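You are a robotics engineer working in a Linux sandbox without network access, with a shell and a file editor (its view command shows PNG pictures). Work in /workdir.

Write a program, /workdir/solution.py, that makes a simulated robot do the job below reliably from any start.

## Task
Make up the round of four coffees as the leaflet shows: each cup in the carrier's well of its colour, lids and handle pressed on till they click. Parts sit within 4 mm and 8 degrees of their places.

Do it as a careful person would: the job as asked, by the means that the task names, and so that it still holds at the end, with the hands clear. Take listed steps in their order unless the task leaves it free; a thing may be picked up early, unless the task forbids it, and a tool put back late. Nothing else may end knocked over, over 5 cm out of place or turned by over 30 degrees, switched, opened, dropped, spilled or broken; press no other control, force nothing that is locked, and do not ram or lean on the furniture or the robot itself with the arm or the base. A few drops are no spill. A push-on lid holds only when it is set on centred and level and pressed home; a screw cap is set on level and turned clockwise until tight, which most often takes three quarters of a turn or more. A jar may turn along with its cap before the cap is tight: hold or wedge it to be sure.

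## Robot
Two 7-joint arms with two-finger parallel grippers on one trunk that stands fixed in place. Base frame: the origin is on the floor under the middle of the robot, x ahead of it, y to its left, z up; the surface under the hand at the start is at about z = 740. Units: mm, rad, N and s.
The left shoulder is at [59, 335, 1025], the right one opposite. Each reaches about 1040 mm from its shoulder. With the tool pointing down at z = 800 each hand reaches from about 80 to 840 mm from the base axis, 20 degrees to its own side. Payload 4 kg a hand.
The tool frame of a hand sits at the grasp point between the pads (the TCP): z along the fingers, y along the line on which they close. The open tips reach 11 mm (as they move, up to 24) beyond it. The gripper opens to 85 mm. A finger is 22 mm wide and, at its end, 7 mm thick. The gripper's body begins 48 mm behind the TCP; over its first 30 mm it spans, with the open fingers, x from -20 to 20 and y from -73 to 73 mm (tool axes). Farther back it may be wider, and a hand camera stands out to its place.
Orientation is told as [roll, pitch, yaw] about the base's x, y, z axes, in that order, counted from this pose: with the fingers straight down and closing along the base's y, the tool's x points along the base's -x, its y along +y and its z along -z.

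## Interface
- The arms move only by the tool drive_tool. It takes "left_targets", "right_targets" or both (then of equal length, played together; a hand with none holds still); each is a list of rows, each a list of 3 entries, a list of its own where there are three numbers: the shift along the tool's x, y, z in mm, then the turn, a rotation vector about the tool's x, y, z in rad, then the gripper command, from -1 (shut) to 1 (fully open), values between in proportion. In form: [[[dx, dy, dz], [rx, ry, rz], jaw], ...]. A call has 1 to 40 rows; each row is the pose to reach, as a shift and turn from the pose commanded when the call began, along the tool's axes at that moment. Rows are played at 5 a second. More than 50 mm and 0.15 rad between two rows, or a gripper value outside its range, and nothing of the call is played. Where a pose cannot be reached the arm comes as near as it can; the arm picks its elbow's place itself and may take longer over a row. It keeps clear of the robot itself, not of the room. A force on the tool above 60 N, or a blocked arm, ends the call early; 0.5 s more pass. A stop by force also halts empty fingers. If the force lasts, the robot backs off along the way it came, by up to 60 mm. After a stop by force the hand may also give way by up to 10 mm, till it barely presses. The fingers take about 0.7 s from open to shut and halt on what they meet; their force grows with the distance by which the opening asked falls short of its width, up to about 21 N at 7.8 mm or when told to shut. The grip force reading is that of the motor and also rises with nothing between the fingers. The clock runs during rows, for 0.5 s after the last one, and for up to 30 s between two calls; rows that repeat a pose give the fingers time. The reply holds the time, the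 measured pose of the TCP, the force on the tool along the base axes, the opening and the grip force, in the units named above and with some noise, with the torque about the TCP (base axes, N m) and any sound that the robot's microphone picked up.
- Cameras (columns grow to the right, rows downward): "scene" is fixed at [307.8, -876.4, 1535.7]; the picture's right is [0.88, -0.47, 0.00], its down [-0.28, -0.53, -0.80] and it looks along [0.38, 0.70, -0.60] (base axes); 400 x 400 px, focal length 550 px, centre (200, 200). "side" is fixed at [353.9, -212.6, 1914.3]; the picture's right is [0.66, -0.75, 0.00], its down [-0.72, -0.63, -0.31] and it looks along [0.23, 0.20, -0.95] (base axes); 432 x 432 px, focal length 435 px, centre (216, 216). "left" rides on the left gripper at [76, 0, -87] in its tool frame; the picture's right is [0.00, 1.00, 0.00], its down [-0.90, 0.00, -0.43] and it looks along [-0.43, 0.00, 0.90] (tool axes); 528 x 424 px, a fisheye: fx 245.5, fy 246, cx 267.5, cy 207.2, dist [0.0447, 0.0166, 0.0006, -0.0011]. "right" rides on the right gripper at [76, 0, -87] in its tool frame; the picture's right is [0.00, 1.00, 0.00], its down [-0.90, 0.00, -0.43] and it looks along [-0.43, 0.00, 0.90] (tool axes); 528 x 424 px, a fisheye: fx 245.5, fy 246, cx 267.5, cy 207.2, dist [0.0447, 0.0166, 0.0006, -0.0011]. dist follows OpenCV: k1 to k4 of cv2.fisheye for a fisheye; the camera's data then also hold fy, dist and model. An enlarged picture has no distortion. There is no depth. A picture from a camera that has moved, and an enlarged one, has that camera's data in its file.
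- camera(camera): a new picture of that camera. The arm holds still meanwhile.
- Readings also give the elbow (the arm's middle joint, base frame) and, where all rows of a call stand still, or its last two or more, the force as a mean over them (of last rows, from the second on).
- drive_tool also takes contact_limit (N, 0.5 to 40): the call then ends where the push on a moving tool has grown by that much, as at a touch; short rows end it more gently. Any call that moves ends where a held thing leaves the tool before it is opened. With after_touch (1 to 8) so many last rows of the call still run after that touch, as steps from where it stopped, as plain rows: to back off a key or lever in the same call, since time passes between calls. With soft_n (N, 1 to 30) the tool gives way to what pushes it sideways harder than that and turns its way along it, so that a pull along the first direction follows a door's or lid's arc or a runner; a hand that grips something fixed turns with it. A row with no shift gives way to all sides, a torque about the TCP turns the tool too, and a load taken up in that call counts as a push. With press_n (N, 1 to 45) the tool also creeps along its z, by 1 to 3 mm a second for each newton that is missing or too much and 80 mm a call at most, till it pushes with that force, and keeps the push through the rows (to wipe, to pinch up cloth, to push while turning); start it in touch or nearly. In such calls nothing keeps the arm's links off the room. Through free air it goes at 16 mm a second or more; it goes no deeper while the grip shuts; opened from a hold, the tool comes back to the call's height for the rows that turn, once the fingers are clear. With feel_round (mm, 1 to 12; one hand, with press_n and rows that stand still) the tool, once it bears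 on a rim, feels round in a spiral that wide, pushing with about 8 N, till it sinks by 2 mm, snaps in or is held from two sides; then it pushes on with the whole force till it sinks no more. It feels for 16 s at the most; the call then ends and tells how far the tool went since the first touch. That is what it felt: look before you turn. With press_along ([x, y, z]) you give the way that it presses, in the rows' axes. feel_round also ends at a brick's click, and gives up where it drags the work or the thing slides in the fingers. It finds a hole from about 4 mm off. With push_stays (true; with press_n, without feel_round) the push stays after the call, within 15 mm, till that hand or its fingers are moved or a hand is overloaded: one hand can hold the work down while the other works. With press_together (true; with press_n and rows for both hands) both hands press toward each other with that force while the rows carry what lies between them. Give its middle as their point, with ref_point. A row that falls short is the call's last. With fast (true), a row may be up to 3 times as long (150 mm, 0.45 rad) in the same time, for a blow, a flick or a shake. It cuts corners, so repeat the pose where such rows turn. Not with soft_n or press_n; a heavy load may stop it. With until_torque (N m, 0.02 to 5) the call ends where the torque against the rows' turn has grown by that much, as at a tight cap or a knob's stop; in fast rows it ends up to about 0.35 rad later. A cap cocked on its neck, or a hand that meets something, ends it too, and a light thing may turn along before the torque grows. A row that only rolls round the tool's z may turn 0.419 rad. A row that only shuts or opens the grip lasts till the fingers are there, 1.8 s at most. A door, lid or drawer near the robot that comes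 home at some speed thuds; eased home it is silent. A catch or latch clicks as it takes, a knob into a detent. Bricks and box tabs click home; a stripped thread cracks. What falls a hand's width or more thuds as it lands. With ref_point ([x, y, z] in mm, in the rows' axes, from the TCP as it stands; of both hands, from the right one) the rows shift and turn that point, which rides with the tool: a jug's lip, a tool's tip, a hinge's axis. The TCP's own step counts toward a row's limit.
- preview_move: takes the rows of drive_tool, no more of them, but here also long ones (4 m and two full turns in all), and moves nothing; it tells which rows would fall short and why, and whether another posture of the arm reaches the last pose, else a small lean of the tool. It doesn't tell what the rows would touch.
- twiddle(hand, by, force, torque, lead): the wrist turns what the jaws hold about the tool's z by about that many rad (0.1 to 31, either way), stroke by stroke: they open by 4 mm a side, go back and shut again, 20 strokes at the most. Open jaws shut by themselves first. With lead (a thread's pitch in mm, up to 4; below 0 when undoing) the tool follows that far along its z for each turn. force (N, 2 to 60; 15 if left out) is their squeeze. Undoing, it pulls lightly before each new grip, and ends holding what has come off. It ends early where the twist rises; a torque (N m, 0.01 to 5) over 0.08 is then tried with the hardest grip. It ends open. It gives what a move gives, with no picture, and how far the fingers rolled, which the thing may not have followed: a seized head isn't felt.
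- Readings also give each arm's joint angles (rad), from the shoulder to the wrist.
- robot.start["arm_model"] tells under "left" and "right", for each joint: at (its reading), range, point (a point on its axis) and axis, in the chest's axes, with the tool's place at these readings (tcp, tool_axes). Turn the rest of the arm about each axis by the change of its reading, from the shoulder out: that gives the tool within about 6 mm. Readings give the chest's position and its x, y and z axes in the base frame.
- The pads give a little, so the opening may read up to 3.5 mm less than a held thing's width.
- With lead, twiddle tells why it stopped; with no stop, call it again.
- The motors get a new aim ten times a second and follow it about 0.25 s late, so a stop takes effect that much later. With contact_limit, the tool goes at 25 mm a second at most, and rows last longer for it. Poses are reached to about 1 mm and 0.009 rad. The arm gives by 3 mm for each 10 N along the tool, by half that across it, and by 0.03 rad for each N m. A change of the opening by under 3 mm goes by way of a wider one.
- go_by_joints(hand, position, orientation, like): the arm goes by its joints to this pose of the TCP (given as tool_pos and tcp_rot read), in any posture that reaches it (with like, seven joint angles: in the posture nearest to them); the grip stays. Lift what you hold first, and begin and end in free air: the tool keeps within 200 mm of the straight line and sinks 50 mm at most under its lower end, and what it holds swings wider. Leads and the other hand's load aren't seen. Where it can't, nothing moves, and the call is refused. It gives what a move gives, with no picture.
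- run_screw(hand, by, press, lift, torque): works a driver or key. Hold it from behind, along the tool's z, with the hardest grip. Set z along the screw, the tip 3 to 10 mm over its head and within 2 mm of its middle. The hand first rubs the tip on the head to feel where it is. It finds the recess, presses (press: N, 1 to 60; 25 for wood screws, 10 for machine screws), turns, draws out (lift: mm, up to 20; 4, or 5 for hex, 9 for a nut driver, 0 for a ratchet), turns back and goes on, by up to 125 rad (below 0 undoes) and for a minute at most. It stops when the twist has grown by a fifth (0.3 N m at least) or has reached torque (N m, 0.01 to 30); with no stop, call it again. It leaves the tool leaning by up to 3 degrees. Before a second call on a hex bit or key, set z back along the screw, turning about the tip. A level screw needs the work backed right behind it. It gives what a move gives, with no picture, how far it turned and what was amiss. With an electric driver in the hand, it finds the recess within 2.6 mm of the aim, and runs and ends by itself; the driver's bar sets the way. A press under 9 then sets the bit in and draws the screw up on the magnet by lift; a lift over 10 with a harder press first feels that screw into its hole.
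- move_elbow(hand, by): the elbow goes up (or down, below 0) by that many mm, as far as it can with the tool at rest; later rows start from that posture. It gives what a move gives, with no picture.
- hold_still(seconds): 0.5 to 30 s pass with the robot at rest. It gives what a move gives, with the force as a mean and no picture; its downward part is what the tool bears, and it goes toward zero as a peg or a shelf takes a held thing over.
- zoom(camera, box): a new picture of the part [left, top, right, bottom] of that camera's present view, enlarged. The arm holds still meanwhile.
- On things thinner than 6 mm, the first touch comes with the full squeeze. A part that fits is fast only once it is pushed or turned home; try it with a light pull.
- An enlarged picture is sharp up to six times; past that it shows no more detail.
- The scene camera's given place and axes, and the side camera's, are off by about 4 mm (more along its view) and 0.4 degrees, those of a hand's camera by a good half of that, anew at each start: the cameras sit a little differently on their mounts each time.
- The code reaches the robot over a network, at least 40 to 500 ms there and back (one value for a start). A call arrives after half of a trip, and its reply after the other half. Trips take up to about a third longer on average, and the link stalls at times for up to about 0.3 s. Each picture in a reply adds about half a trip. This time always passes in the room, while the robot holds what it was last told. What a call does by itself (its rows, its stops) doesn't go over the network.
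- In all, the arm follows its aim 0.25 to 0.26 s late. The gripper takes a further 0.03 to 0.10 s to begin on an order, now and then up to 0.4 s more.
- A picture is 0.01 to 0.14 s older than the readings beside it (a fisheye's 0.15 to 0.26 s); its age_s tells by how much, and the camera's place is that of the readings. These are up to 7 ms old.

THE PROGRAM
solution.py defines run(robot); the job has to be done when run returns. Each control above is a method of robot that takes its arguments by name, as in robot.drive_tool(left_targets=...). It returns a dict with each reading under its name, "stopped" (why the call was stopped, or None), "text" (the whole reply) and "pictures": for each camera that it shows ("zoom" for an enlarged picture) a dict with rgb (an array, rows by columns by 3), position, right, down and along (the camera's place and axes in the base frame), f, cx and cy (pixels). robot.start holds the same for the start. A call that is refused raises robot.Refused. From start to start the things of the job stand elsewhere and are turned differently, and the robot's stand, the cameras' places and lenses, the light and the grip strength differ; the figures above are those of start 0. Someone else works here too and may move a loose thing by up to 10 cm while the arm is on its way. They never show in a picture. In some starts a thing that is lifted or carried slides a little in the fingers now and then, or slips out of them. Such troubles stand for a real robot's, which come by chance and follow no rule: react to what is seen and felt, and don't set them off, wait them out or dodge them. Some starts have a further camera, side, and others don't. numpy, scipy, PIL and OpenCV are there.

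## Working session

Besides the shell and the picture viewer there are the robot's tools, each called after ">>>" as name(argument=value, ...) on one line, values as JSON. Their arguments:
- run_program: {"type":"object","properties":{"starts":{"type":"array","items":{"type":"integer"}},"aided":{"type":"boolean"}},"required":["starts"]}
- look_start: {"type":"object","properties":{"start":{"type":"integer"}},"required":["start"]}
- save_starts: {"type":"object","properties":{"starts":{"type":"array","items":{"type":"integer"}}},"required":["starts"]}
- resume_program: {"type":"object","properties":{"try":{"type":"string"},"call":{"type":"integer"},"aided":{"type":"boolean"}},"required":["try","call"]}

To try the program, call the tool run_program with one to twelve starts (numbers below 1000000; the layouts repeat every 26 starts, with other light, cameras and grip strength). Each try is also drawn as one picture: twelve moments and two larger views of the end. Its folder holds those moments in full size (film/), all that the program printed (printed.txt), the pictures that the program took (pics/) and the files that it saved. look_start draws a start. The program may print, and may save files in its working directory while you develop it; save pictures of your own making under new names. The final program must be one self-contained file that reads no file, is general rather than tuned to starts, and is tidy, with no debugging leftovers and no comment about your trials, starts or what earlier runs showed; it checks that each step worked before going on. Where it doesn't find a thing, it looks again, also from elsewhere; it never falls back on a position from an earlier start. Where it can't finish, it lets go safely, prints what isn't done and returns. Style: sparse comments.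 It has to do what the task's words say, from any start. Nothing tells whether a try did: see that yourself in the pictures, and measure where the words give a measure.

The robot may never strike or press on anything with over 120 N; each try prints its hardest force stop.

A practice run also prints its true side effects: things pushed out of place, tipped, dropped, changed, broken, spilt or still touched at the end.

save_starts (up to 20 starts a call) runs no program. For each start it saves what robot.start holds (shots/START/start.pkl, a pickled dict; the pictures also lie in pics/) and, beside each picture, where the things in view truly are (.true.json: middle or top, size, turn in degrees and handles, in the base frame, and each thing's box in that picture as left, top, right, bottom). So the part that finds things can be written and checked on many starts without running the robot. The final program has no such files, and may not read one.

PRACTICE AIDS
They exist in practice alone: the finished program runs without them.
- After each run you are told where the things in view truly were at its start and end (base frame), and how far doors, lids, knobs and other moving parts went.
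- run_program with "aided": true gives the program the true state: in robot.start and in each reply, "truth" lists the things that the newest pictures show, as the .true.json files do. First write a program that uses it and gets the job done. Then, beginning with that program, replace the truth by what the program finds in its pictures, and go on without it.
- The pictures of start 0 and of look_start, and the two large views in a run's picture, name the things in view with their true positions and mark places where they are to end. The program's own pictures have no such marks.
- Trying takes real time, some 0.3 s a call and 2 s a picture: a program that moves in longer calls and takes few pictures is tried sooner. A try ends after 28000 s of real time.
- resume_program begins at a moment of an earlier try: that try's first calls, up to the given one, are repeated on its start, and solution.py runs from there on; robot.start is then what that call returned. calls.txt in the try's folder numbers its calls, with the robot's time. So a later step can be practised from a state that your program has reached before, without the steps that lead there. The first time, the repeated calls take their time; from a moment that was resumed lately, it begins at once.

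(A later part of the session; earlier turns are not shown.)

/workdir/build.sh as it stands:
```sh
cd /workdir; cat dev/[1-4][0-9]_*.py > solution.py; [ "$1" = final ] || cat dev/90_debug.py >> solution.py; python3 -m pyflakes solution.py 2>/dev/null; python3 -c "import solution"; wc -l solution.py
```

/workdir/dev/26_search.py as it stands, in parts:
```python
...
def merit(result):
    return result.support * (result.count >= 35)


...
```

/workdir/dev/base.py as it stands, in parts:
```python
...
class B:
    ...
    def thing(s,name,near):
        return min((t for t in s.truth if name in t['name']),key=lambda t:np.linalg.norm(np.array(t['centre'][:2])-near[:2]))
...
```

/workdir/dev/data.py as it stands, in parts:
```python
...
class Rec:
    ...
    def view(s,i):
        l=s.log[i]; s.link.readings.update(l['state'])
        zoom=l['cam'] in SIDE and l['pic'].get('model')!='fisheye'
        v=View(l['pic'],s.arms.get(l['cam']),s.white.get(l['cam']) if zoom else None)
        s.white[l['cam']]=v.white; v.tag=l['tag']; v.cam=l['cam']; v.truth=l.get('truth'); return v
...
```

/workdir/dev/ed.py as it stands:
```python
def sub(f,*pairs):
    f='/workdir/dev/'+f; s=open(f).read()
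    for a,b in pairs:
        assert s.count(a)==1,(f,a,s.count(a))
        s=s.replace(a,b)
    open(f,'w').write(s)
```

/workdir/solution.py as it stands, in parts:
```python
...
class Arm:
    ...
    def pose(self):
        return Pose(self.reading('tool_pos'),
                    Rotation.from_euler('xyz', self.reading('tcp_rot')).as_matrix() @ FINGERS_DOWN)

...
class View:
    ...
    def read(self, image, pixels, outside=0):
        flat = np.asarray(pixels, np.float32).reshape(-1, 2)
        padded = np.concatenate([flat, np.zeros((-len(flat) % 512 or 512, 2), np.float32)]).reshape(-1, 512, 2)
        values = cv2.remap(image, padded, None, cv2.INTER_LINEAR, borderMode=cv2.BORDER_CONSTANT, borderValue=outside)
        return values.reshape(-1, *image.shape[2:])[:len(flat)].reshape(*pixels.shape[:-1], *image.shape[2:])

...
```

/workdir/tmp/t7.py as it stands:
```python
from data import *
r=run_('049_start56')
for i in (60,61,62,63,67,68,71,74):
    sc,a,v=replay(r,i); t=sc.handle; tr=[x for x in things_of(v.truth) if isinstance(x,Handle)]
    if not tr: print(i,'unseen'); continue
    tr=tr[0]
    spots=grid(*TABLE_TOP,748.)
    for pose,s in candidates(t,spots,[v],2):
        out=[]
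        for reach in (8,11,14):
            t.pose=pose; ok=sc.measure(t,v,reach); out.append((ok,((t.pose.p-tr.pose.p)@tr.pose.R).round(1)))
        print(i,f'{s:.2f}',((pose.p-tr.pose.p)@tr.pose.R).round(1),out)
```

```bash
cd /workdir && sh build.sh final && cat > tmp/unused.py <<'E'
import ast,collections
src=open('/workdir/solution.py').read(); t=ast.parse(src)
loads=collections.Counter(); stores=collections.defaultdict(list)
for n in ast.walk(t):
    if isinstance(n,ast.Name): (loads.update([n.id]) if isinstance(n.ctx,ast.Load) else stores[n.id].append(n.lineno))
    elif isinstance(n,ast.Attribute): (loads.update([n.attr]) if isinstance(n.ctx,ast.Load) else stores[n.attr].append(n.lineno))
    elif isinstance(n,(ast.FunctionDef,ast.ClassDef)): stores[n.name].append(n.lineno)
    elif isinstance(n,ast.alias): stores[n.asname or n.name].append(0)
print([(k,v) for k,v in stores.items() if not loads[k]])
for f in ast.walk(t):
    if isinstance(f,ast.FunctionDef):
        used={n.id for n in ast.walk(f) if isinstance(n,ast.Name) and isinstance(n.ctx,ast.Load)}
        un=[a.arg for a in f.args.args if a.arg not in used and a.arg!='self']+[n.id for n in ast.walk(f) if isinstance(n,ast.Name) and isinstance(n.ctx,ast.Store) and n.id not in used and n.id!='_']
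        if un: print(f.name,f.lineno,un)
E
python3 tmp/unused.py; grep -n "#" solution.py; grep -n "open(\|truth\|pickle\|import " solution.py; for k in grey bright coloured plain dark pale light burnt bare; do echo $k $(grep -c "'$k'" solution.py); done | tr '\n' ' '; sed -n '/def measure(self/,/return True/p' solution.py
```

```text
1585 solution.py
[('run', [1574]), ('_', [267, 881, 1068, 1132, 795, 1481])]
perches 482 ['scene']
merges_with 486 ['other']
278:# Hue, its spread and the saturation from which a colour counts.
534:    # High on the pads the rim is held securely; the fingertips then land on the well just before the cup does.
927:        # The freer a fit is, the more clearly it has to be the better one.
5:from collections import namedtuple
6:from contextlib import suppress
7:from itertools import islice
9:import cv2
10:import numpy as np
11:from scipy.optimize import least_squares
12:from scipy.spatial import ConvexHull
13:from scipy.spatial.transform import Rotation
grey 7 bright 5 coloured 3 plain 5 dark 10 pale 8 light 2 burnt 2 bare 3     def measure(self, thing, view, reach=6):
        """Refines the pose from one view. Tells whether the thing was there."""
        others, level = self.others(thing), np.multiply(thing.leeway, [1, 1, 0, 1, 1, 1])

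        def resting(pose, height, reach):
            ray = pose.p - view.camera.p
            return fit(thing, shifted(pose, (height - pose.p[2]) * ray / ray[2]), [view], level, reach, others)

        guess = Pose(thing.pose.p, np.eye(3)) if thing.LEAN else thing.pose
        free = fit(thing, guess, [view], thing.leeway, reach, others)
        results = [resting(free.pose, height, 3) for height in self.rests(thing, free.pose)]
        if merit(max(results, key=merit)) < 0.7:
            results += [resting(guess, height, reach) for height in self.rests(thing, guess)]
        for R in thing.overturns if thing not in self.riders else ():
            pose = Pose(free.pose.p, free.pose.R @ R)
            other_way = resting(pose, self.rests(thing, pose)[0], 6)
            if merit(other_way) > max(map(merit, [*results, free])) + 0.1 * upturned(pose):
                results, free = [other_way], other_way
        doubt = 0.02 * np.linalg.norm(thing.pose.p - view.camera.p) ** 2 / 200 ** 2
        best = max(results, key=lambda result: merit(result) - doubt * (abs(result.pose.p[2] - thing.pose.p[2]) > 8))
        lift = free.pose.p[2] - best.pose.p[2]
        if abs(lift) < 0.04 * np.linalg.norm(free.pose.p - view.camera.p):
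            best = best._replace(support=max(merit(best), merit(free)))
        elif 0 < lift < 35 and merit(free) > max(merit(best) + 0.2, 0.65):
            best = free
        if thing.LEAN and merit(best) < 0.68:
            leaning = fit(thing, best.pose, [view], (6, 6, 1, thing.LEAN, thing.LEAN, 0), 6, others)
            if merit(leaning) > max(merit(best) + 0.13, 0.6):
                best = leaning
        if merit(best) < thing.LEAST_SUPPORT:
            return False
        self.put(thing, best.pose)
        thing.sure = True
        return True
```

```bash
cd /workdir && export PYTHONPATH=dev:tmp:$PYTHONPATH OMP_NUM_THREADS=1 OPENBLAS_NUM_THREADS=1; cat > tmp/e1.py <<'E'
from ed import sub
sub('26_search.py',
("""    def measure(self, thing, view, reach=6):
        \"\"\"Refines the pose from one view. Tells whether the thing was there.\"\"\"
        others, level""","""    def locate(self, thing, view, reach):
        \"\"\"The best fit near a thing's pose. It keeps to the known heights unless the view clearly tells otherwise.\"\"\"
        others, level"""),
("""                best = leaning
        if merit(best) < thing.LEAST_SUPPORT:
""","""                best = leaning
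        return best

    def measure(self, thing, view, reach=6):
        \"\"\"Refines the pose from one view. Tells whether the thing was there.\"\"\"
        best = self.locate(thing, view, reach)
        if merit(best) < thing.LEAST_SUPPORT:
"""))
E
python3 tmp/e1.py; python3 tmp/t7.py | head -2 | cut -c1-120; sh build.sh final; awk 'length>120{print FILENAME": "FNR": "length}' solution.py; tail -18 solution.py; cp solution.py bak/solution_051.py
```

```text
60 0.82 [-1.8 -0.   8.7] [(False, array([-1.8, -0. ,  8.7])), (True, array([ 1. , -0. ,  0.2])), (True, array([ 1. , -0.
60 0.52 [ 217.6    0.  -257.7] [(False, array([ 217.6,    0. , -257.7])), (False, array([ 217.6,    0. , -257.7])), (Fal
1590 solution.py
        cups = self.scene.cups
        return ([f'the {cup.name} is not in its well' for cup in cups if cup not in self.scene.riders]
                + [f'the {cup.name} has no lid pressed on' for cup in cups if cup not in self.covered]
                + ['the handle is not pressed home'] * (not self.locked))


def run(robot):
    job = Job(robot)
    try:
        job.work()
    except Setback as setback:
        print(f'Giving up: {setback}.')
        with suppress(Setback):
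            job.recover()
    with suppress(Setback):
        job.attempt(job.withdraw)
    undone = job.left_undone()
    print(f'Not done: {"; ".join(undone)}.' if undone else 'The round is made up.')
```

>>> run_program(starts=[20,21,22,23,24,25], aided=false)

```text
start 20: the program ran to its end; ended at 624 s after 433 calls; force stops 0; side effects: none; picture: runs/051_start20/film.png
truly, at the start (base frame, mm): cup carrier middle [661.0, -25.0, 755.0], turned -174.0 degrees; red espresso cup middle [497.0, 81.0, 767.0], turned -75.0 degrees; green espresso cup middle [490.0, 3.0, 767.0], turned -176.0 degrees; blue espresso cup middle [493.0, 164.0, 767.0], turned 162.0 degrees; yellow espresso cup middle [655.0, 238.0, 785.0], turned 51.0 degrees; espresso lid middle [459.0, -158.0, 748.0], turned -128.0 degrees; espresso lid middle [626.0, -407.0, 748.0], turned -93.0 degrees; espresso lid middle [801.0, -24.0, 748.0], turned -83.0 degrees; espresso lid middle [732.0, -270.0, 748.0], turned 170.0 degrees; carrier handle middle [612.0, -239.0, 748.0], turned -7.0 degrees
truly, at the end (base frame, mm): cup carrier middle [661.0, -25.0, 755.0], turned -174.0 degrees; red espresso cup middle [712.0, -67.0, 774.0], turned -95.0 degrees; green espresso cup middle [621.0, -77.0, 774.0], turned 171.0 degrees; blue espresso cup middle [702.0, 25.0, 774.0], turned 138.0 degrees; yellow espresso cup middle [611.0, 15.0, 774.0], turned 24.0 degrees; espresso lid middle [702.0, 25.0, 803.0], turned -105.0 degrees; espresso lid middle [621.0, -77.0, 803.0], turned -60.0 degrees; espresso lid middle [712.0, -67.0, 803.0], turned -95.0 degrees; espresso lid middle [611.0, 15.0, 803.0], turned -167.0 degrees; carrier handle middle [661.0, -25.0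, 811.0], turned 6.0 degrees
Trying again: the red cup slipped out.
The round is made up.

start 21: the program ran to its end; ended at 698 s after 419 calls; force stops 0; side effects: none; picture: runs/051_start21/film.png
truly, at the start (base frame, mm): cup carrier middle [651.0, -43.0, 755.0], turned 144.0 degrees; red espresso cup middle [588.0, 221.0, 785.0], turned -81.0 degrees; green espresso cup middle [460.0, 230.0, 767.0], turned 127.0 degrees; blue espresso cup middle [471.0, 132.0, 767.0], turned 80.0 degrees; yellow espresso cup middle [546.0, 357.0, 767.0], turned 133.0 degrees; espresso lid middle [461.0, -118.0, 748.0], turned 40.0 degrees; espresso lid middle [547.0, -385.0, 748.0], turned -145.0 degrees; espresso lid middle [798.0, -340.0, 748.0], turned 7.0 degrees; espresso lid middle [643.0, -332.0, 748.0], turned -119.0 degrees; carrier handle middle [536.0, -255.0, 748.0], turned -1.0 degrees
truly, at the end (base frame, mm): cup carrier middle [651.0, -43.0, 755.0], turned 144.0 degrees; red espresso cup middle [661.0, -107.0, 774.0], turned -107.0 degrees; green espresso cup middle [586.0, -54.0, 774.0], turned 106.0 degrees; blue espresso cup middle [717.0, -33.0, 774.0], turned 57.0 degrees; yellow espresso cup middle [641.0, 21.0, 774.0], turned 101.0 degrees; espresso lid middle [641.0, 21.0, 803.0], turned 41.0 degrees; espresso lid middle [586.0, -54.0, 803.0], turned -112.0 degrees; espresso lid middle [717.0, -33.0, 803.0], turned 40.0 degrees; espresso lid middle [661.0, -107.0, 803.0], turned -96.0 degrees; carrier handle middle [651.0, -43.0, 811.0], turned -36.0 degrees
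Trying again: the right hand met something on its way down.
Trying again: the lid slipped out.
The round is made up.

start 22: the program ran to its end; ended at 518 s after 380 calls; force stops 0; side effects: none; picture: runs/051_start22/film.png
truly, at the start (base frame, mm): cup carrier middle [499.0, -58.0, 755.0], turned -79.0 degrees; red espresso cup middle [757.0, 202.0, 767.0], turned 147.0 degrees; green espresso cup middle [649.0, 33.0, 767.0], turned -3.0 degrees; blue espresso cup middle [592.0, 169.0, 785.0], turned -33.0 degrees; yellow espresso cup middle [571.0, 266.0, 785.0], turned 59.0 degrees; espresso lid middle [670.0, -124.0, 748.0], turned 106.0 degrees; espresso lid middle [443.0, -257.0, 748.0], turned -13.0 degrees; espresso lid middle [735.0, -220.0, 748.0], turned 106.0 degrees; espresso lid middle [672.0, -362.0, 748.0], turned 56.0 degrees; carrier handle middle [543.0, -312.0, 748.0], turned -6.0 degrees
truly, at the end (base frame, mm): cup carrier middle [499.0, -58.0, 755.0], turned -79.0 degrees; red espresso cup middle [535.0, -3.0, 774.0], turned 124.0 degrees; green espresso cup middle [554.0, -95.0, 774.0], turned -17.0 degrees; blue espresso cup middle [445.0, -22.0, 774.0], turned -56.0 degrees; yellow espresso cup middle [463.0, -111.0, 774.0], turned 15.0 degrees; espresso lid middle [445.0, -22.0, 803.0], turned 129.0 degrees; espresso lid middle [554.0, -95.0, 803.0], turned -2.0 degrees; espresso lid middle [535.0, -3.0, 803.0], turned 128.0 degrees; espresso lid middle [463.0, -111.0, 803.0], turned 90.0 degrees; carrier handle middle [499.0, -58.0, 811.0], turned 101.0 degrees
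The round is made up.

start 23: the program ran to its end; ended at 552 s after 385 calls; force stops 0; side effects: none; picture: runs/051_start23/film.png
truly, at the start (base frame, mm): cup carrier middle [585.0, -26.0, 755.0], turned -72.0 degrees; red espresso cup middle [658.0, 237.0, 785.0], turned 156.0 degrees; green espresso cup middle [602.0, 351.0, 767.0], turned 41.0 degrees; blue espresso cup middle [799.0, 267.0, 767.0], turned 138.0 degrees; yellow espresso cup middle [510.0, 183.0, 767.0], turned 33.0 degrees; espresso lid middle [762.0, -21.0, 748.0], turned 167.0 degrees; espresso lid middle [769.0, -374.0, 748.0], turned -112.0 degrees; espresso lid middle [635.0, -421.0, 748.0], turned 175.0 degrees; espresso lid middle [770.0, -282.0, 748.0], turned 123.0 degrees; carrier handle middle [569.0, -289.0, 748.0], turned -28.0 degrees
truly, at the end (base frame, mm): cup carrier middle [585.0, -26.0, 755.0], turned -72.0 degrees; red espresso cup middle [615.0, 32.0, 774.0], turned 128.0 degrees; green espresso cup middle [644.0, -56.0, 774.0], turned 6.0 degrees; blue espresso cup middle [527.0, 2.0, 774.0], turned 119.0 degrees; yellow espresso cup middle [555.0, -85.0, 774.0], turned 19.0 degrees; espresso lid middle [555.0, -85.0, 803.0], turned -170.0 degrees; espresso lid middle [615.0, 32.0, 803.0], turned -73.0 degrees; espresso lid middle [644.0, -56.0, 803.0], turned -151.0 degrees; espresso lid middle [527.0, 2.0, 803.0], turned 158.0 degrees; carrier handle middle [585.0, -26.0, 811.0], turned 109.0 degrees
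The round is made up.

start 24: the program ran to its end; ended at 534 s after 410 calls; force stops 0; side effects: none; picture: runs/051_start24/film.png
truly, at the start (base frame, mm): cup carrier middle [630.0, -19.0, 757.0], turned 78.0 degrees; red espresso cup middle [446.0, -68.0, 767.0], turned 171.0 degrees; green espresso cup middle [617.0, 217.0, 785.0], turned -120.0 degrees; blue espresso cup middle [705.0, 218.0, 785.0], turned -177.0 degrees; yellow espresso cup middle [459.0, 38.0, 767.0], turned -141.0 degrees; espresso lid middle [718.0, -219.0, 748.0], turned 120.0 degrees; espresso lid middle [674.0, -459.0, 748.0], turned 160.0 degrees; espresso lid middle [438.0, -195.0, 748.0], turned -104.0 degrees; espresso lid middle [690.0, -315.0, 748.0], turned -6.0 degrees; carrier handle middle [553.0, -262.0, 748.0], turned -13.0 degrees
truly, at the end (base frame, mm): cup carrier middle [630.0, -18.0, 757.0], turned 78.0 degrees; red espresso cup middle [574.0, -55.0, 775.0], turned 156.0 degrees; green espresso cup middle [593.0, 36.0, 777.0], turned -141.0 degrees; blue espresso cup middle [664.0, -72.0, 775.0], turned 162.0 degrees; yellow espresso cup middle [684.0, 17.0, 777.0], turned -129.0 degrees; espresso lid middle [574.0, -56.0, 803.0], turned 143.0 degrees; espresso lid middle [664.0, -73.0, 803.0], turned -165.0 degrees; espresso lid middle [684.0, 16.0, 805.0], turned -72.0 degrees; espresso lid middle [593.0, 35.0, 805.0], turned 28.0 degrees; carrier handle middle [629.0, -19.0, 812.0], turned 79.0 degrees
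Trying again: the lid is not where it was.
The round is made up.

start 25: the program ran to its end; ended at 473 s after 334 calls; force stops 0; side effects: none; picture: runs/051_start25/film.png
truly, at the start (base frame, mm): cup carrier middle [683.0, 79.0, 755.0], turned -87.0 degrees; red espresso cup middle [651.0, 240.0, 785.0], turned -13.0 degrees; green espresso cup middle [626.0, 370.0, 785.0], turned -166.0 degrees; blue espresso cup middle [510.0, 138.0, 767.0], turned -162.0 degrees; yellow espresso cup middle [535.0, 316.0, 767.0], turned -163.0 degrees; espresso lid middle [685.0, -102.0, 748.0], turned 104.0 degrees; espresso lid middle [697.0, -188.0, 748.0], turned -77.0 degrees; espresso lid middle [795.0, -157.0, 748.0], turned 83.0 degrees; espresso lid middle [825.0, -299.0, 748.0], turned -54.0 degrees; carrier handle middle [531.0, -171.0, 748.0], turned 24.0 degrees
truly, at the end (base frame, mm): cup carrier middle [683.0, 78.0, 755.0], turned -87.0 degrees; red espresso cup middle [726.0, 127.0, 774.0], turned -30.0 degrees; green espresso cup middle [732.0, 34.0, 774.0], turned 160.0 degrees; blue espresso cup middle [634.0, 121.0, 774.0], turned -160.0 degrees; yellow espresso cup middle [639.0, 30.0, 774.0], turned 174.0 degrees; espresso lid middle [726.0, 127.0, 803.0], turned 126.0 degrees; espresso lid middle [732.0, 34.0, 803.0], turned -100.0 degrees; espresso lid middle [639.0, 30.0, 803.0], turned 104.0 degrees; espresso lid middle [634.0, 121.0, 803.0], turned -20.0 degrees; carrier handle middle [531.0, -171.0, 748.0], turned 24.0 degrees; ring burr middle [575.0, -775.0, 751.0], turned -90.0 degrees
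Trying again: no grip brings the handle to its place.
Trying again: no grip brings the handle to its place.
Trying again: no grip brings the handle to its place.
Trying again: no grip brings the handle to its place.
Trying again: no grip brings the handle to its place.
Trying again: no grip brings the handle to its place.
Trying again: no grip brings the handle to its place.
Trying again: no grip brings the handle to its place.
Giving up: no grip brings the handle to its place.
Not done: the handle is not pressed home.
```

View /workdir/runs/051_start25/film.png

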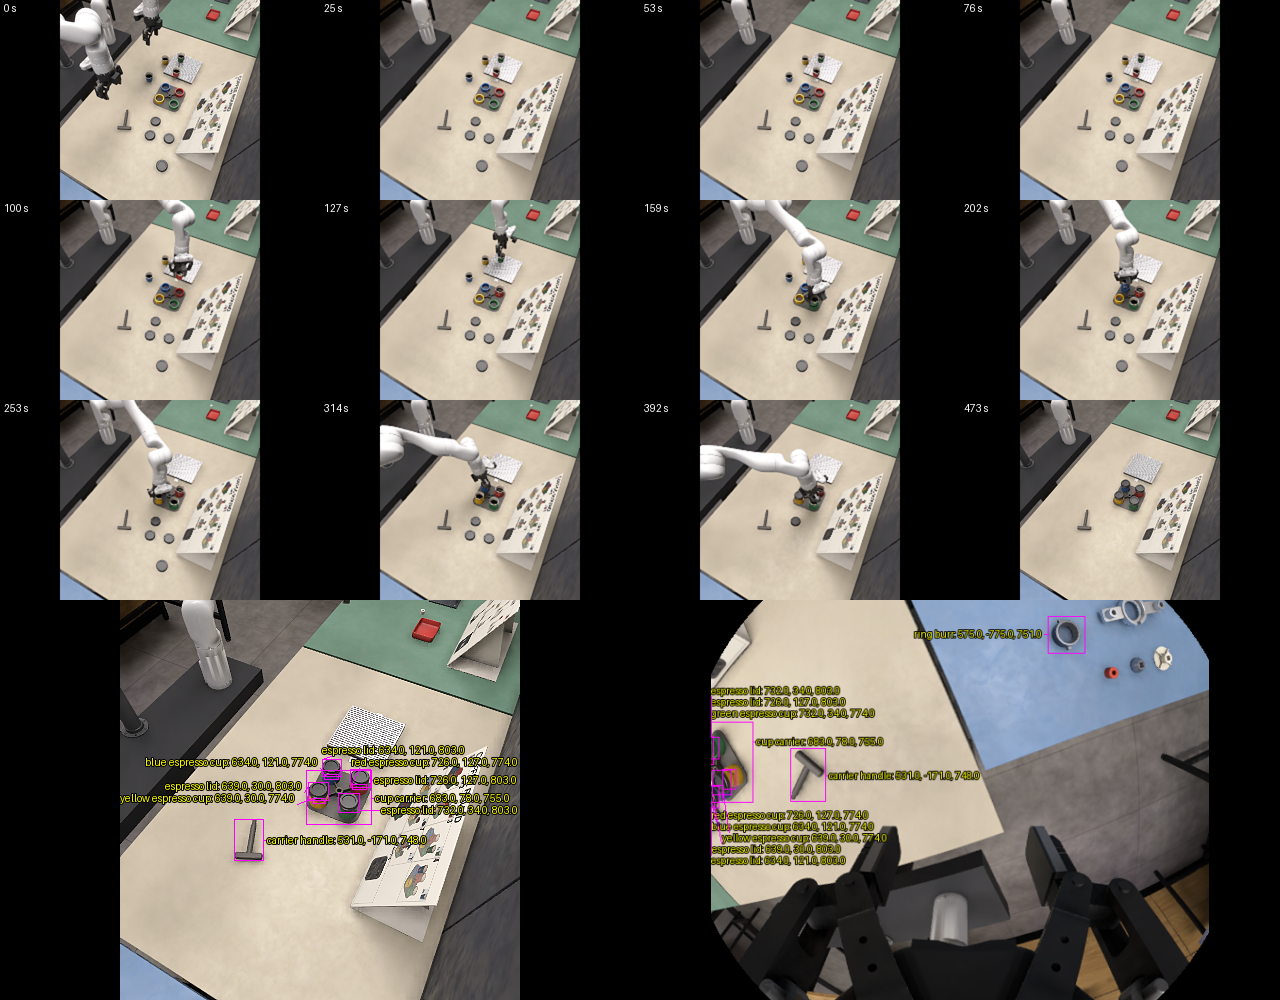

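```bash
cd /workdir && cat tmp/p2.py; ls runs/051_start25 runs/051_start25/pics | head -20
```

```text
# planner feasibility on the seen layouts, with things moved at random
from data import *
import time,re
rng=np.random.default_rng(int(sys.argv[1])); MOVE=float(sys.argv[2]); CAR=float(sys.argv[3]); bad=0; tot=0
runs={}
for p in sorted(glob.glob('/workdir/runs/01[5-9]_*/log.pkl')): runs[int(p.split('start')[1].split('/')[0])%26]=p.split('/')[-2]
for lay,name in sorted(runs.items()):
    r=run_(name); first=next(i for i,l in enumerate(r.log) if all(np.any(x[0]) for x in l['arms'].values()))
    sc,a,v=replay(r,first); pl=Planner(sc); arms=list(r.arms.values()); sc.views=[]
    def shove(t,d):
        old=t.pose
        for k in range(30):
            an=rng.uniform(0,7); sc.put(t,shifted(old,rng.uniform(.4,1)*d*np.array([np.cos(an),np.sin(an),0])))
            if min(o.distance(place(t.pose,t.points)).min() for o in sc.others(t,*sc.riders*(t is sc.carrier)))>10 and t.pose.p[0]>400: return
        sc.put(t,old)
    out=[]; act=arms[0]; t0=time.time()
    if CAR: shove(sc.carrier,CAR)
    def go(t,seat):
        global act,bad,tot
        tot+=1
        if MOVE: shove(t,MOVE)
        try:
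            a,g=pl.choose_grip(arms,t,seat,act); act=a; tool=compose(t.pose,g); a.load,a.hold=t,inverse(g); a.ordered=tool; k=pl.choose_seat(a,seat); a.load=None
            out.append(f"{a.name[0]}{np.degrees(np.arccos(min(1,-tool.R[2,2]))):.0f}")
        except Setback as e: out.append(f'FAIL{t.pose.p[:2].round()}'); bad+=1; k=0
        t.pose=pick(seat.poses,k); sc.riders.append(t); return k
    if not all(t.pose for t in sc.things): print(lay,'missing',[t.name for t in sc.things if not t.pose]); continue
    for c in sc.cups: go(c,cup_seat(sc,c))
    out.append('|'); cups=list(sc.cups)
    for l in sorted(sc.lids,key=lambda l:-np.linalg.norm(l.pose.p)): cups.pop(go(l,lid_seat(cups))//32)
    out.append('|'); go(sc.handle,handle_seat(sc))
    try: pl.choose_bar_grip(arms,act)
    except Setback: out.append('BARFAIL'); bad+=1
    if 'FAIL' in ''.join(out) or not (MOVE or CAR): print(lay,sc.carrier.pose.p[:2].round(),*out,f'{time.time()-t0:.0f}s',flush=True)
print('bad',bad,'of',tot)
runs/051_start25:
calls.txt
film
film.png
pics
printed.txt
solution.py

runs/051_start25/pics:
000_left.json
000_left.png
000_right.json
000_right.png
000_scene.json
000_scene.png
000_side.json
000_side.png
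010_right.json
010_right.png
015_right.json
```

```bash
cd /workdir && sh build.sh
```

```text
1670 solution.py
```

>>> run_program(starts=[25,21,20,24,48,49], aided=true)

```text
start 25: the program ran to its end; ended at 645 s after 439 calls; force stops 0; side effects: none; picture: runs/052_start25/film.png
truly, at the start (base frame, mm): cup carrier middle [683.0, 79.0, 755.0], turned -87.0 degrees; red espresso cup middle [651.0, 240.0, 785.0], turned -13.0 degrees; green espresso cup middle [626.0, 370.0, 785.0], turned -166.0 degrees; blue espresso cup middle [510.0, 138.0, 767.0], turned -162.0 degrees; yellow espresso cup middle [535.0, 316.0, 767.0], turned -163.0 degrees; espresso lid middle [685.0, -102.0, 748.0], turned 104.0 degrees; espresso lid middle [697.0, -188.0, 748.0], turned -77.0 degrees; espresso lid middle [795.0, -157.0, 748.0], turned 83.0 degrees; espresso lid middle [825.0, -299.0, 748.0], turned -54.0 degrees; carrier handle middle [531.0, -171.0, 748.0], turned 24.0 degrees
truly, at the end (base frame, mm): cup carrier middle [682.0, 79.0, 755.0], turned -87.0 degrees; red espresso cup middle [725.0, 128.0, 774.0], turned -14.0 degrees; green espresso cup middle [731.0, 35.0, 774.0], turned 171.0 degrees; blue espresso cup middle [634.0, 122.0, 774.0], turned -162.0 degrees; yellow espresso cup middle [638.0, 31.0, 774.0], turned -176.0 degrees; espresso lid middle [725.0, 128.0, 803.0], turned 126.0 degrees; espresso lid middle [634.0, 122.0, 803.0], turned -100.0 degrees; espresso lid middle [638.0, 31.0, 803.0], turned 105.0 degrees; espresso lid middle [731.0, 35.0, 803.0], turned -32.0 degrees; carrier handle middle [682.0, 79.0, 811.0], turned 93.0 degrees; ring burr middle [575.0, -775.0, 751.0], turned -90.0 degrees
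Trying again: the red cup slipped out.
Trying again: the blue cup slipped out.
The round is made up.

start 21: the program ran to its end; ended at 658 s after 391 calls; force stops 0; side effects: none; picture: runs/052_start21/film.png
truly, at the start (base frame, mm): cup carrier middle [651.0, -43.0, 755.0], turned 144.0 degrees; red espresso cup middle [588.0, 221.0, 785.0], turned -81.0 degrees; green espresso cup middle [460.0, 230.0, 767.0], turned 127.0 degrees; blue espresso cup middle [471.0, 132.0, 767.0], turned 80.0 degrees; yellow espresso cup middle [546.0, 357.0, 767.0], turned 133.0 degrees; espresso lid middle [461.0, -118.0, 748.0], turned 40.0 degrees; espresso lid middle [547.0, -385.0, 748.0], turned -145.0 degrees; espresso lid middle [798.0, -340.0, 748.0], turned 7.0 degrees; espresso lid middle [643.0, -332.0, 748.0], turned -119.0 degrees; carrier handle middle [536.0, -255.0, 748.0], turned -1.0 degrees
truly, at the end (base frame, mm): cup carrier middle [651.0, -43.0, 755.0], turned 144.0 degrees; red espresso cup middle [662.0, -109.0, 774.0], turned -106.0 degrees; green espresso cup middle [587.0, -54.0, 774.0], turned 106.0 degrees; blue espresso cup middle [716.0, -35.0, 774.0], turned 57.0 degrees; yellow espresso cup middle [642.0, 22.0, 774.0], turned 101.0 degrees; espresso lid middle [642.0, 22.0, 803.0], turned 40.0 degrees; espresso lid middle [587.0, -54.0, 803.0], turned -111.0 degrees; espresso lid middle [716.0, -35.0, 803.0], turned 29.0 degrees; espresso lid middle [662.0, -109.0, 803.0], turned -102.0 degrees; carrier handle middle [651.0, -43.0, 811.0], turned -37.0 degrees
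The round is made up.

start 20: the program ran to its end; ended at 575 s after 398 calls; force stops 0; side effects: none; picture: runs/052_start20/film.png
truly, at the start (base frame, mm): cup carrier middle [661.0, -25.0, 755.0], turned -174.0 degrees; red espresso cup middle [497.0, 81.0, 767.0], turned -75.0 degrees; green espresso cup middle [490.0, 3.0, 767.0], turned -176.0 degrees; blue espresso cup middle [493.0, 164.0, 767.0], turned 162.0 degrees; yellow espresso cup middle [655.0, 238.0, 785.0], turned 51.0 degrees; espresso lid middle [459.0, -158.0, 748.0], turned -128.0 degrees; espresso lid middle [626.0, -407.0, 748.0], turned -93.0 degrees; espresso lid middle [801.0, -24.0, 748.0], turned -83.0 degrees; espresso lid middle [732.0, -270.0, 748.0], turned 170.0 degrees; carrier handle middle [612.0, -239.0, 748.0], turned -7.0 degrees
truly, at the end (base frame, mm): cup carrier middle [662.0, -25.0, 755.0], turned -174.0 degrees; red espresso cup middle [713.0, -66.0, 774.0], turned -95.0 degrees; green espresso cup middle [620.0, -75.0, 774.0], turned 173.0 degrees; blue espresso cup middle [703.0, 26.0, 774.0], turned 135.0 degrees; yellow espresso cup middle [610.0, 15.0, 774.0], turned 28.0 degrees; espresso lid middle [703.0, 26.0, 803.0], turned -82.0 degrees; espresso lid middle [610.0, 15.0, 803.0], turned -48.0 degrees; espresso lid middle [713.0, -66.0, 803.0], turned -95.0 degrees; espresso lid middle [620.0, -75.0, 803.0], turned -168.0 degrees; carrier handle middle [662.0, -25.0, 811.0], turned 7.0 degrees
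The round is made up.

start 24: the program ran to its end; ended at 460 s after 339 calls; force stops 0; side effects: none; picture: runs/052_start24/film.png
truly, at the start (base frame, mm): cup carrier middle [630.0, -19.0, 757.0], turned 78.0 degrees; red espresso cup middle [446.0, -68.0, 767.0], turned 171.0 degrees; green espresso cup middle [617.0, 217.0, 785.0], turned -120.0 degrees; blue espresso cup middle [705.0, 218.0, 785.0], turned -177.0 degrees; yellow espresso cup middle [459.0, 38.0, 767.0], turned -141.0 degrees; espresso lid middle [718.0, -219.0, 748.0], turned 120.0 degrees; espresso lid middle [674.0, -459.0, 748.0], turned 160.0 degrees; espresso lid middle [438.0, -195.0, 748.0], turned -104.0 degrees; espresso lid middle [690.0, -315.0, 748.0], turned -6.0 degrees; carrier handle middle [553.0, -262.0, 748.0], turned -13.0 degrees
truly, at the end (base frame, mm): cup carrier middle [629.0, -19.0, 757.0], turned 78.0 degrees; red espresso cup middle [575.0, -53.0, 775.0], turned 161.0 degrees; green espresso cup middle [593.0, 35.0, 776.0], turned -142.0 degrees; blue espresso cup middle [663.0, -74.0, 775.0], turned 161.0 degrees; yellow espresso cup middle [684.0, 16.0, 776.0], turned -130.0 degrees; espresso lid middle [575.0, -54.0, 803.0], turned 142.0 degrees; espresso lid middle [592.0, 35.0, 805.0], turned -155.0 degrees; espresso lid middle [684.0, 15.0, 805.0], turned -71.0 degrees; espresso lid middle [663.0, -75.0, 803.0], turned 18.0 degrees; carrier handle middle [553.0, -262.0, 748.0], turned -13.0 degrees
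Trying again: no grip brings the handle to its place.
Trying again: no grip brings the handle to its place.
Trying again: no grip brings the handle to its place.
Trying again: no grip brings the handle to its place.
Trying again: no grip brings the handle to its place.
Trying again: no grip brings the handle to its place.
Trying again: no grip brings the handle to its place.
Trying again: no grip brings the handle to its place.
Giving up: no grip brings the handle to its place.
Not done: the handle is not pressed home.

start 48: the program ran to its end; ended at 567 s after 380 calls; force stops 0; side effects: none; picture: runs/052_start48/film.png
truly, at the start (base frame, mm): cup carrier middle [499.0, -58.0, 755.0], turned -79.0 degrees; red espresso cup middle [757.0, 202.0, 767.0], turned 147.0 degrees; green espresso cup middle [649.0, 33.0, 767.0], turned -3.0 degrees; blue espresso cup middle [592.0, 169.0, 785.0], turned -33.0 degrees; yellow espresso cup middle [571.0, 266.0, 785.0], turned 59.0 degrees; espresso lid middle [670.0, -124.0, 748.0], turned 106.0 degrees; espresso lid middle [443.0, -257.0, 748.0], turned -13.0 degrees; espresso lid middle [735.0, -220.0, 748.0], turned 106.0 degrees; espresso lid middle [672.0, -362.0, 748.0], turned 56.0 degrees; carrier handle middle [543.0, -312.0, 748.0], turned -6.0 degrees; leaflet middle [896.0, -158.0, 873.0], turned -88.0 degrees
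truly, at the end (base frame, mm): cup carrier middle [499.0, -57.0, 755.0], turned -79.0 degrees; red espresso cup middle [534.0, -4.0, 774.0], turned 123.0 degrees; green espresso cup middle [552.0, -93.0, 774.0], turned -13.0 degrees; blue espresso cup middle [444.0, -22.0, 774.0], turned -63.0 degrees; yellow espresso cup middle [462.0, -110.0, 774.0], turned 21.0 degrees; espresso lid middle [444.0, -22.0, 803.0], turned 128.0 degrees; espresso lid middle [552.0, -93.0, 803.0], turned -2.0 degrees; espresso lid middle [462.0, -110.0, 803.0], turned 131.0 degrees; espresso lid middle [534.0, -4.0, 803.0], turned 90.0 degrees; carrier handle middle [499.0, -57.0, 811.0], turned 102.0 degrees
Trying again: the lid is not where it was.
The round is made up.

start 49: the program ran to its end; ended at 529 s after 396 calls; force stops 0; side effects: none; picture: runs/052_start49/film.png
truly, at the start (base frame, mm): cup carrier middle [585.0, -26.0, 755.0], turned -72.0 degrees; red espresso cup middle [658.0, 237.0, 785.0], turned 156.0 degrees; green espresso cup middle [602.0, 351.0, 767.0], turned 41.0 degrees; blue espresso cup middle [799.0, 267.0, 767.0], turned 138.0 degrees; yellow espresso cup middle [510.0, 183.0, 767.0], turned 33.0 degrees; espresso lid middle [762.0, -21.0, 748.0], turned 167.0 degrees; espresso lid middle [769.0, -374.0, 748.0], turned -112.0 degrees; espresso lid middle [635.0, -421.0, 748.0], turned 175.0 degrees; espresso lid middle [770.0, -282.0, 748.0], turned 123.0 degrees; carrier handle middle [569.0, -289.0, 748.0], turned -28.0 degrees
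truly, at the end (base frame, mm): cup carrier middle [584.0, -26.0, 755.0], turned -72.0 degrees; red espresso cup middle [613.0, 32.0, 774.0], turned 134.0 degrees; green espresso cup middle [642.0, -56.0, 774.0], turned 6.0 degrees; blue espresso cup middle [526.0, 2.0, 774.0], turned 115.0 degrees; yellow espresso cup middle [555.0, -84.0, 774.0], turned 12.0 degrees; espresso lid middle [526.0, 2.0, 803.0], turned -159.0 degrees; espresso lid middle [613.0, 32.0, 803.0], turned -78.0 degrees; espresso lid middle [555.0, -84.0, 803.0], turned -152.0 degrees; espresso lid middle [642.0, -56.0, 803.0], turned 146.0 degrees; carrier handle middle [584.0, -26.0, 811.0], turned 108.0 degrees
Trying again: the lid is not where it was.
The round is made up.
```

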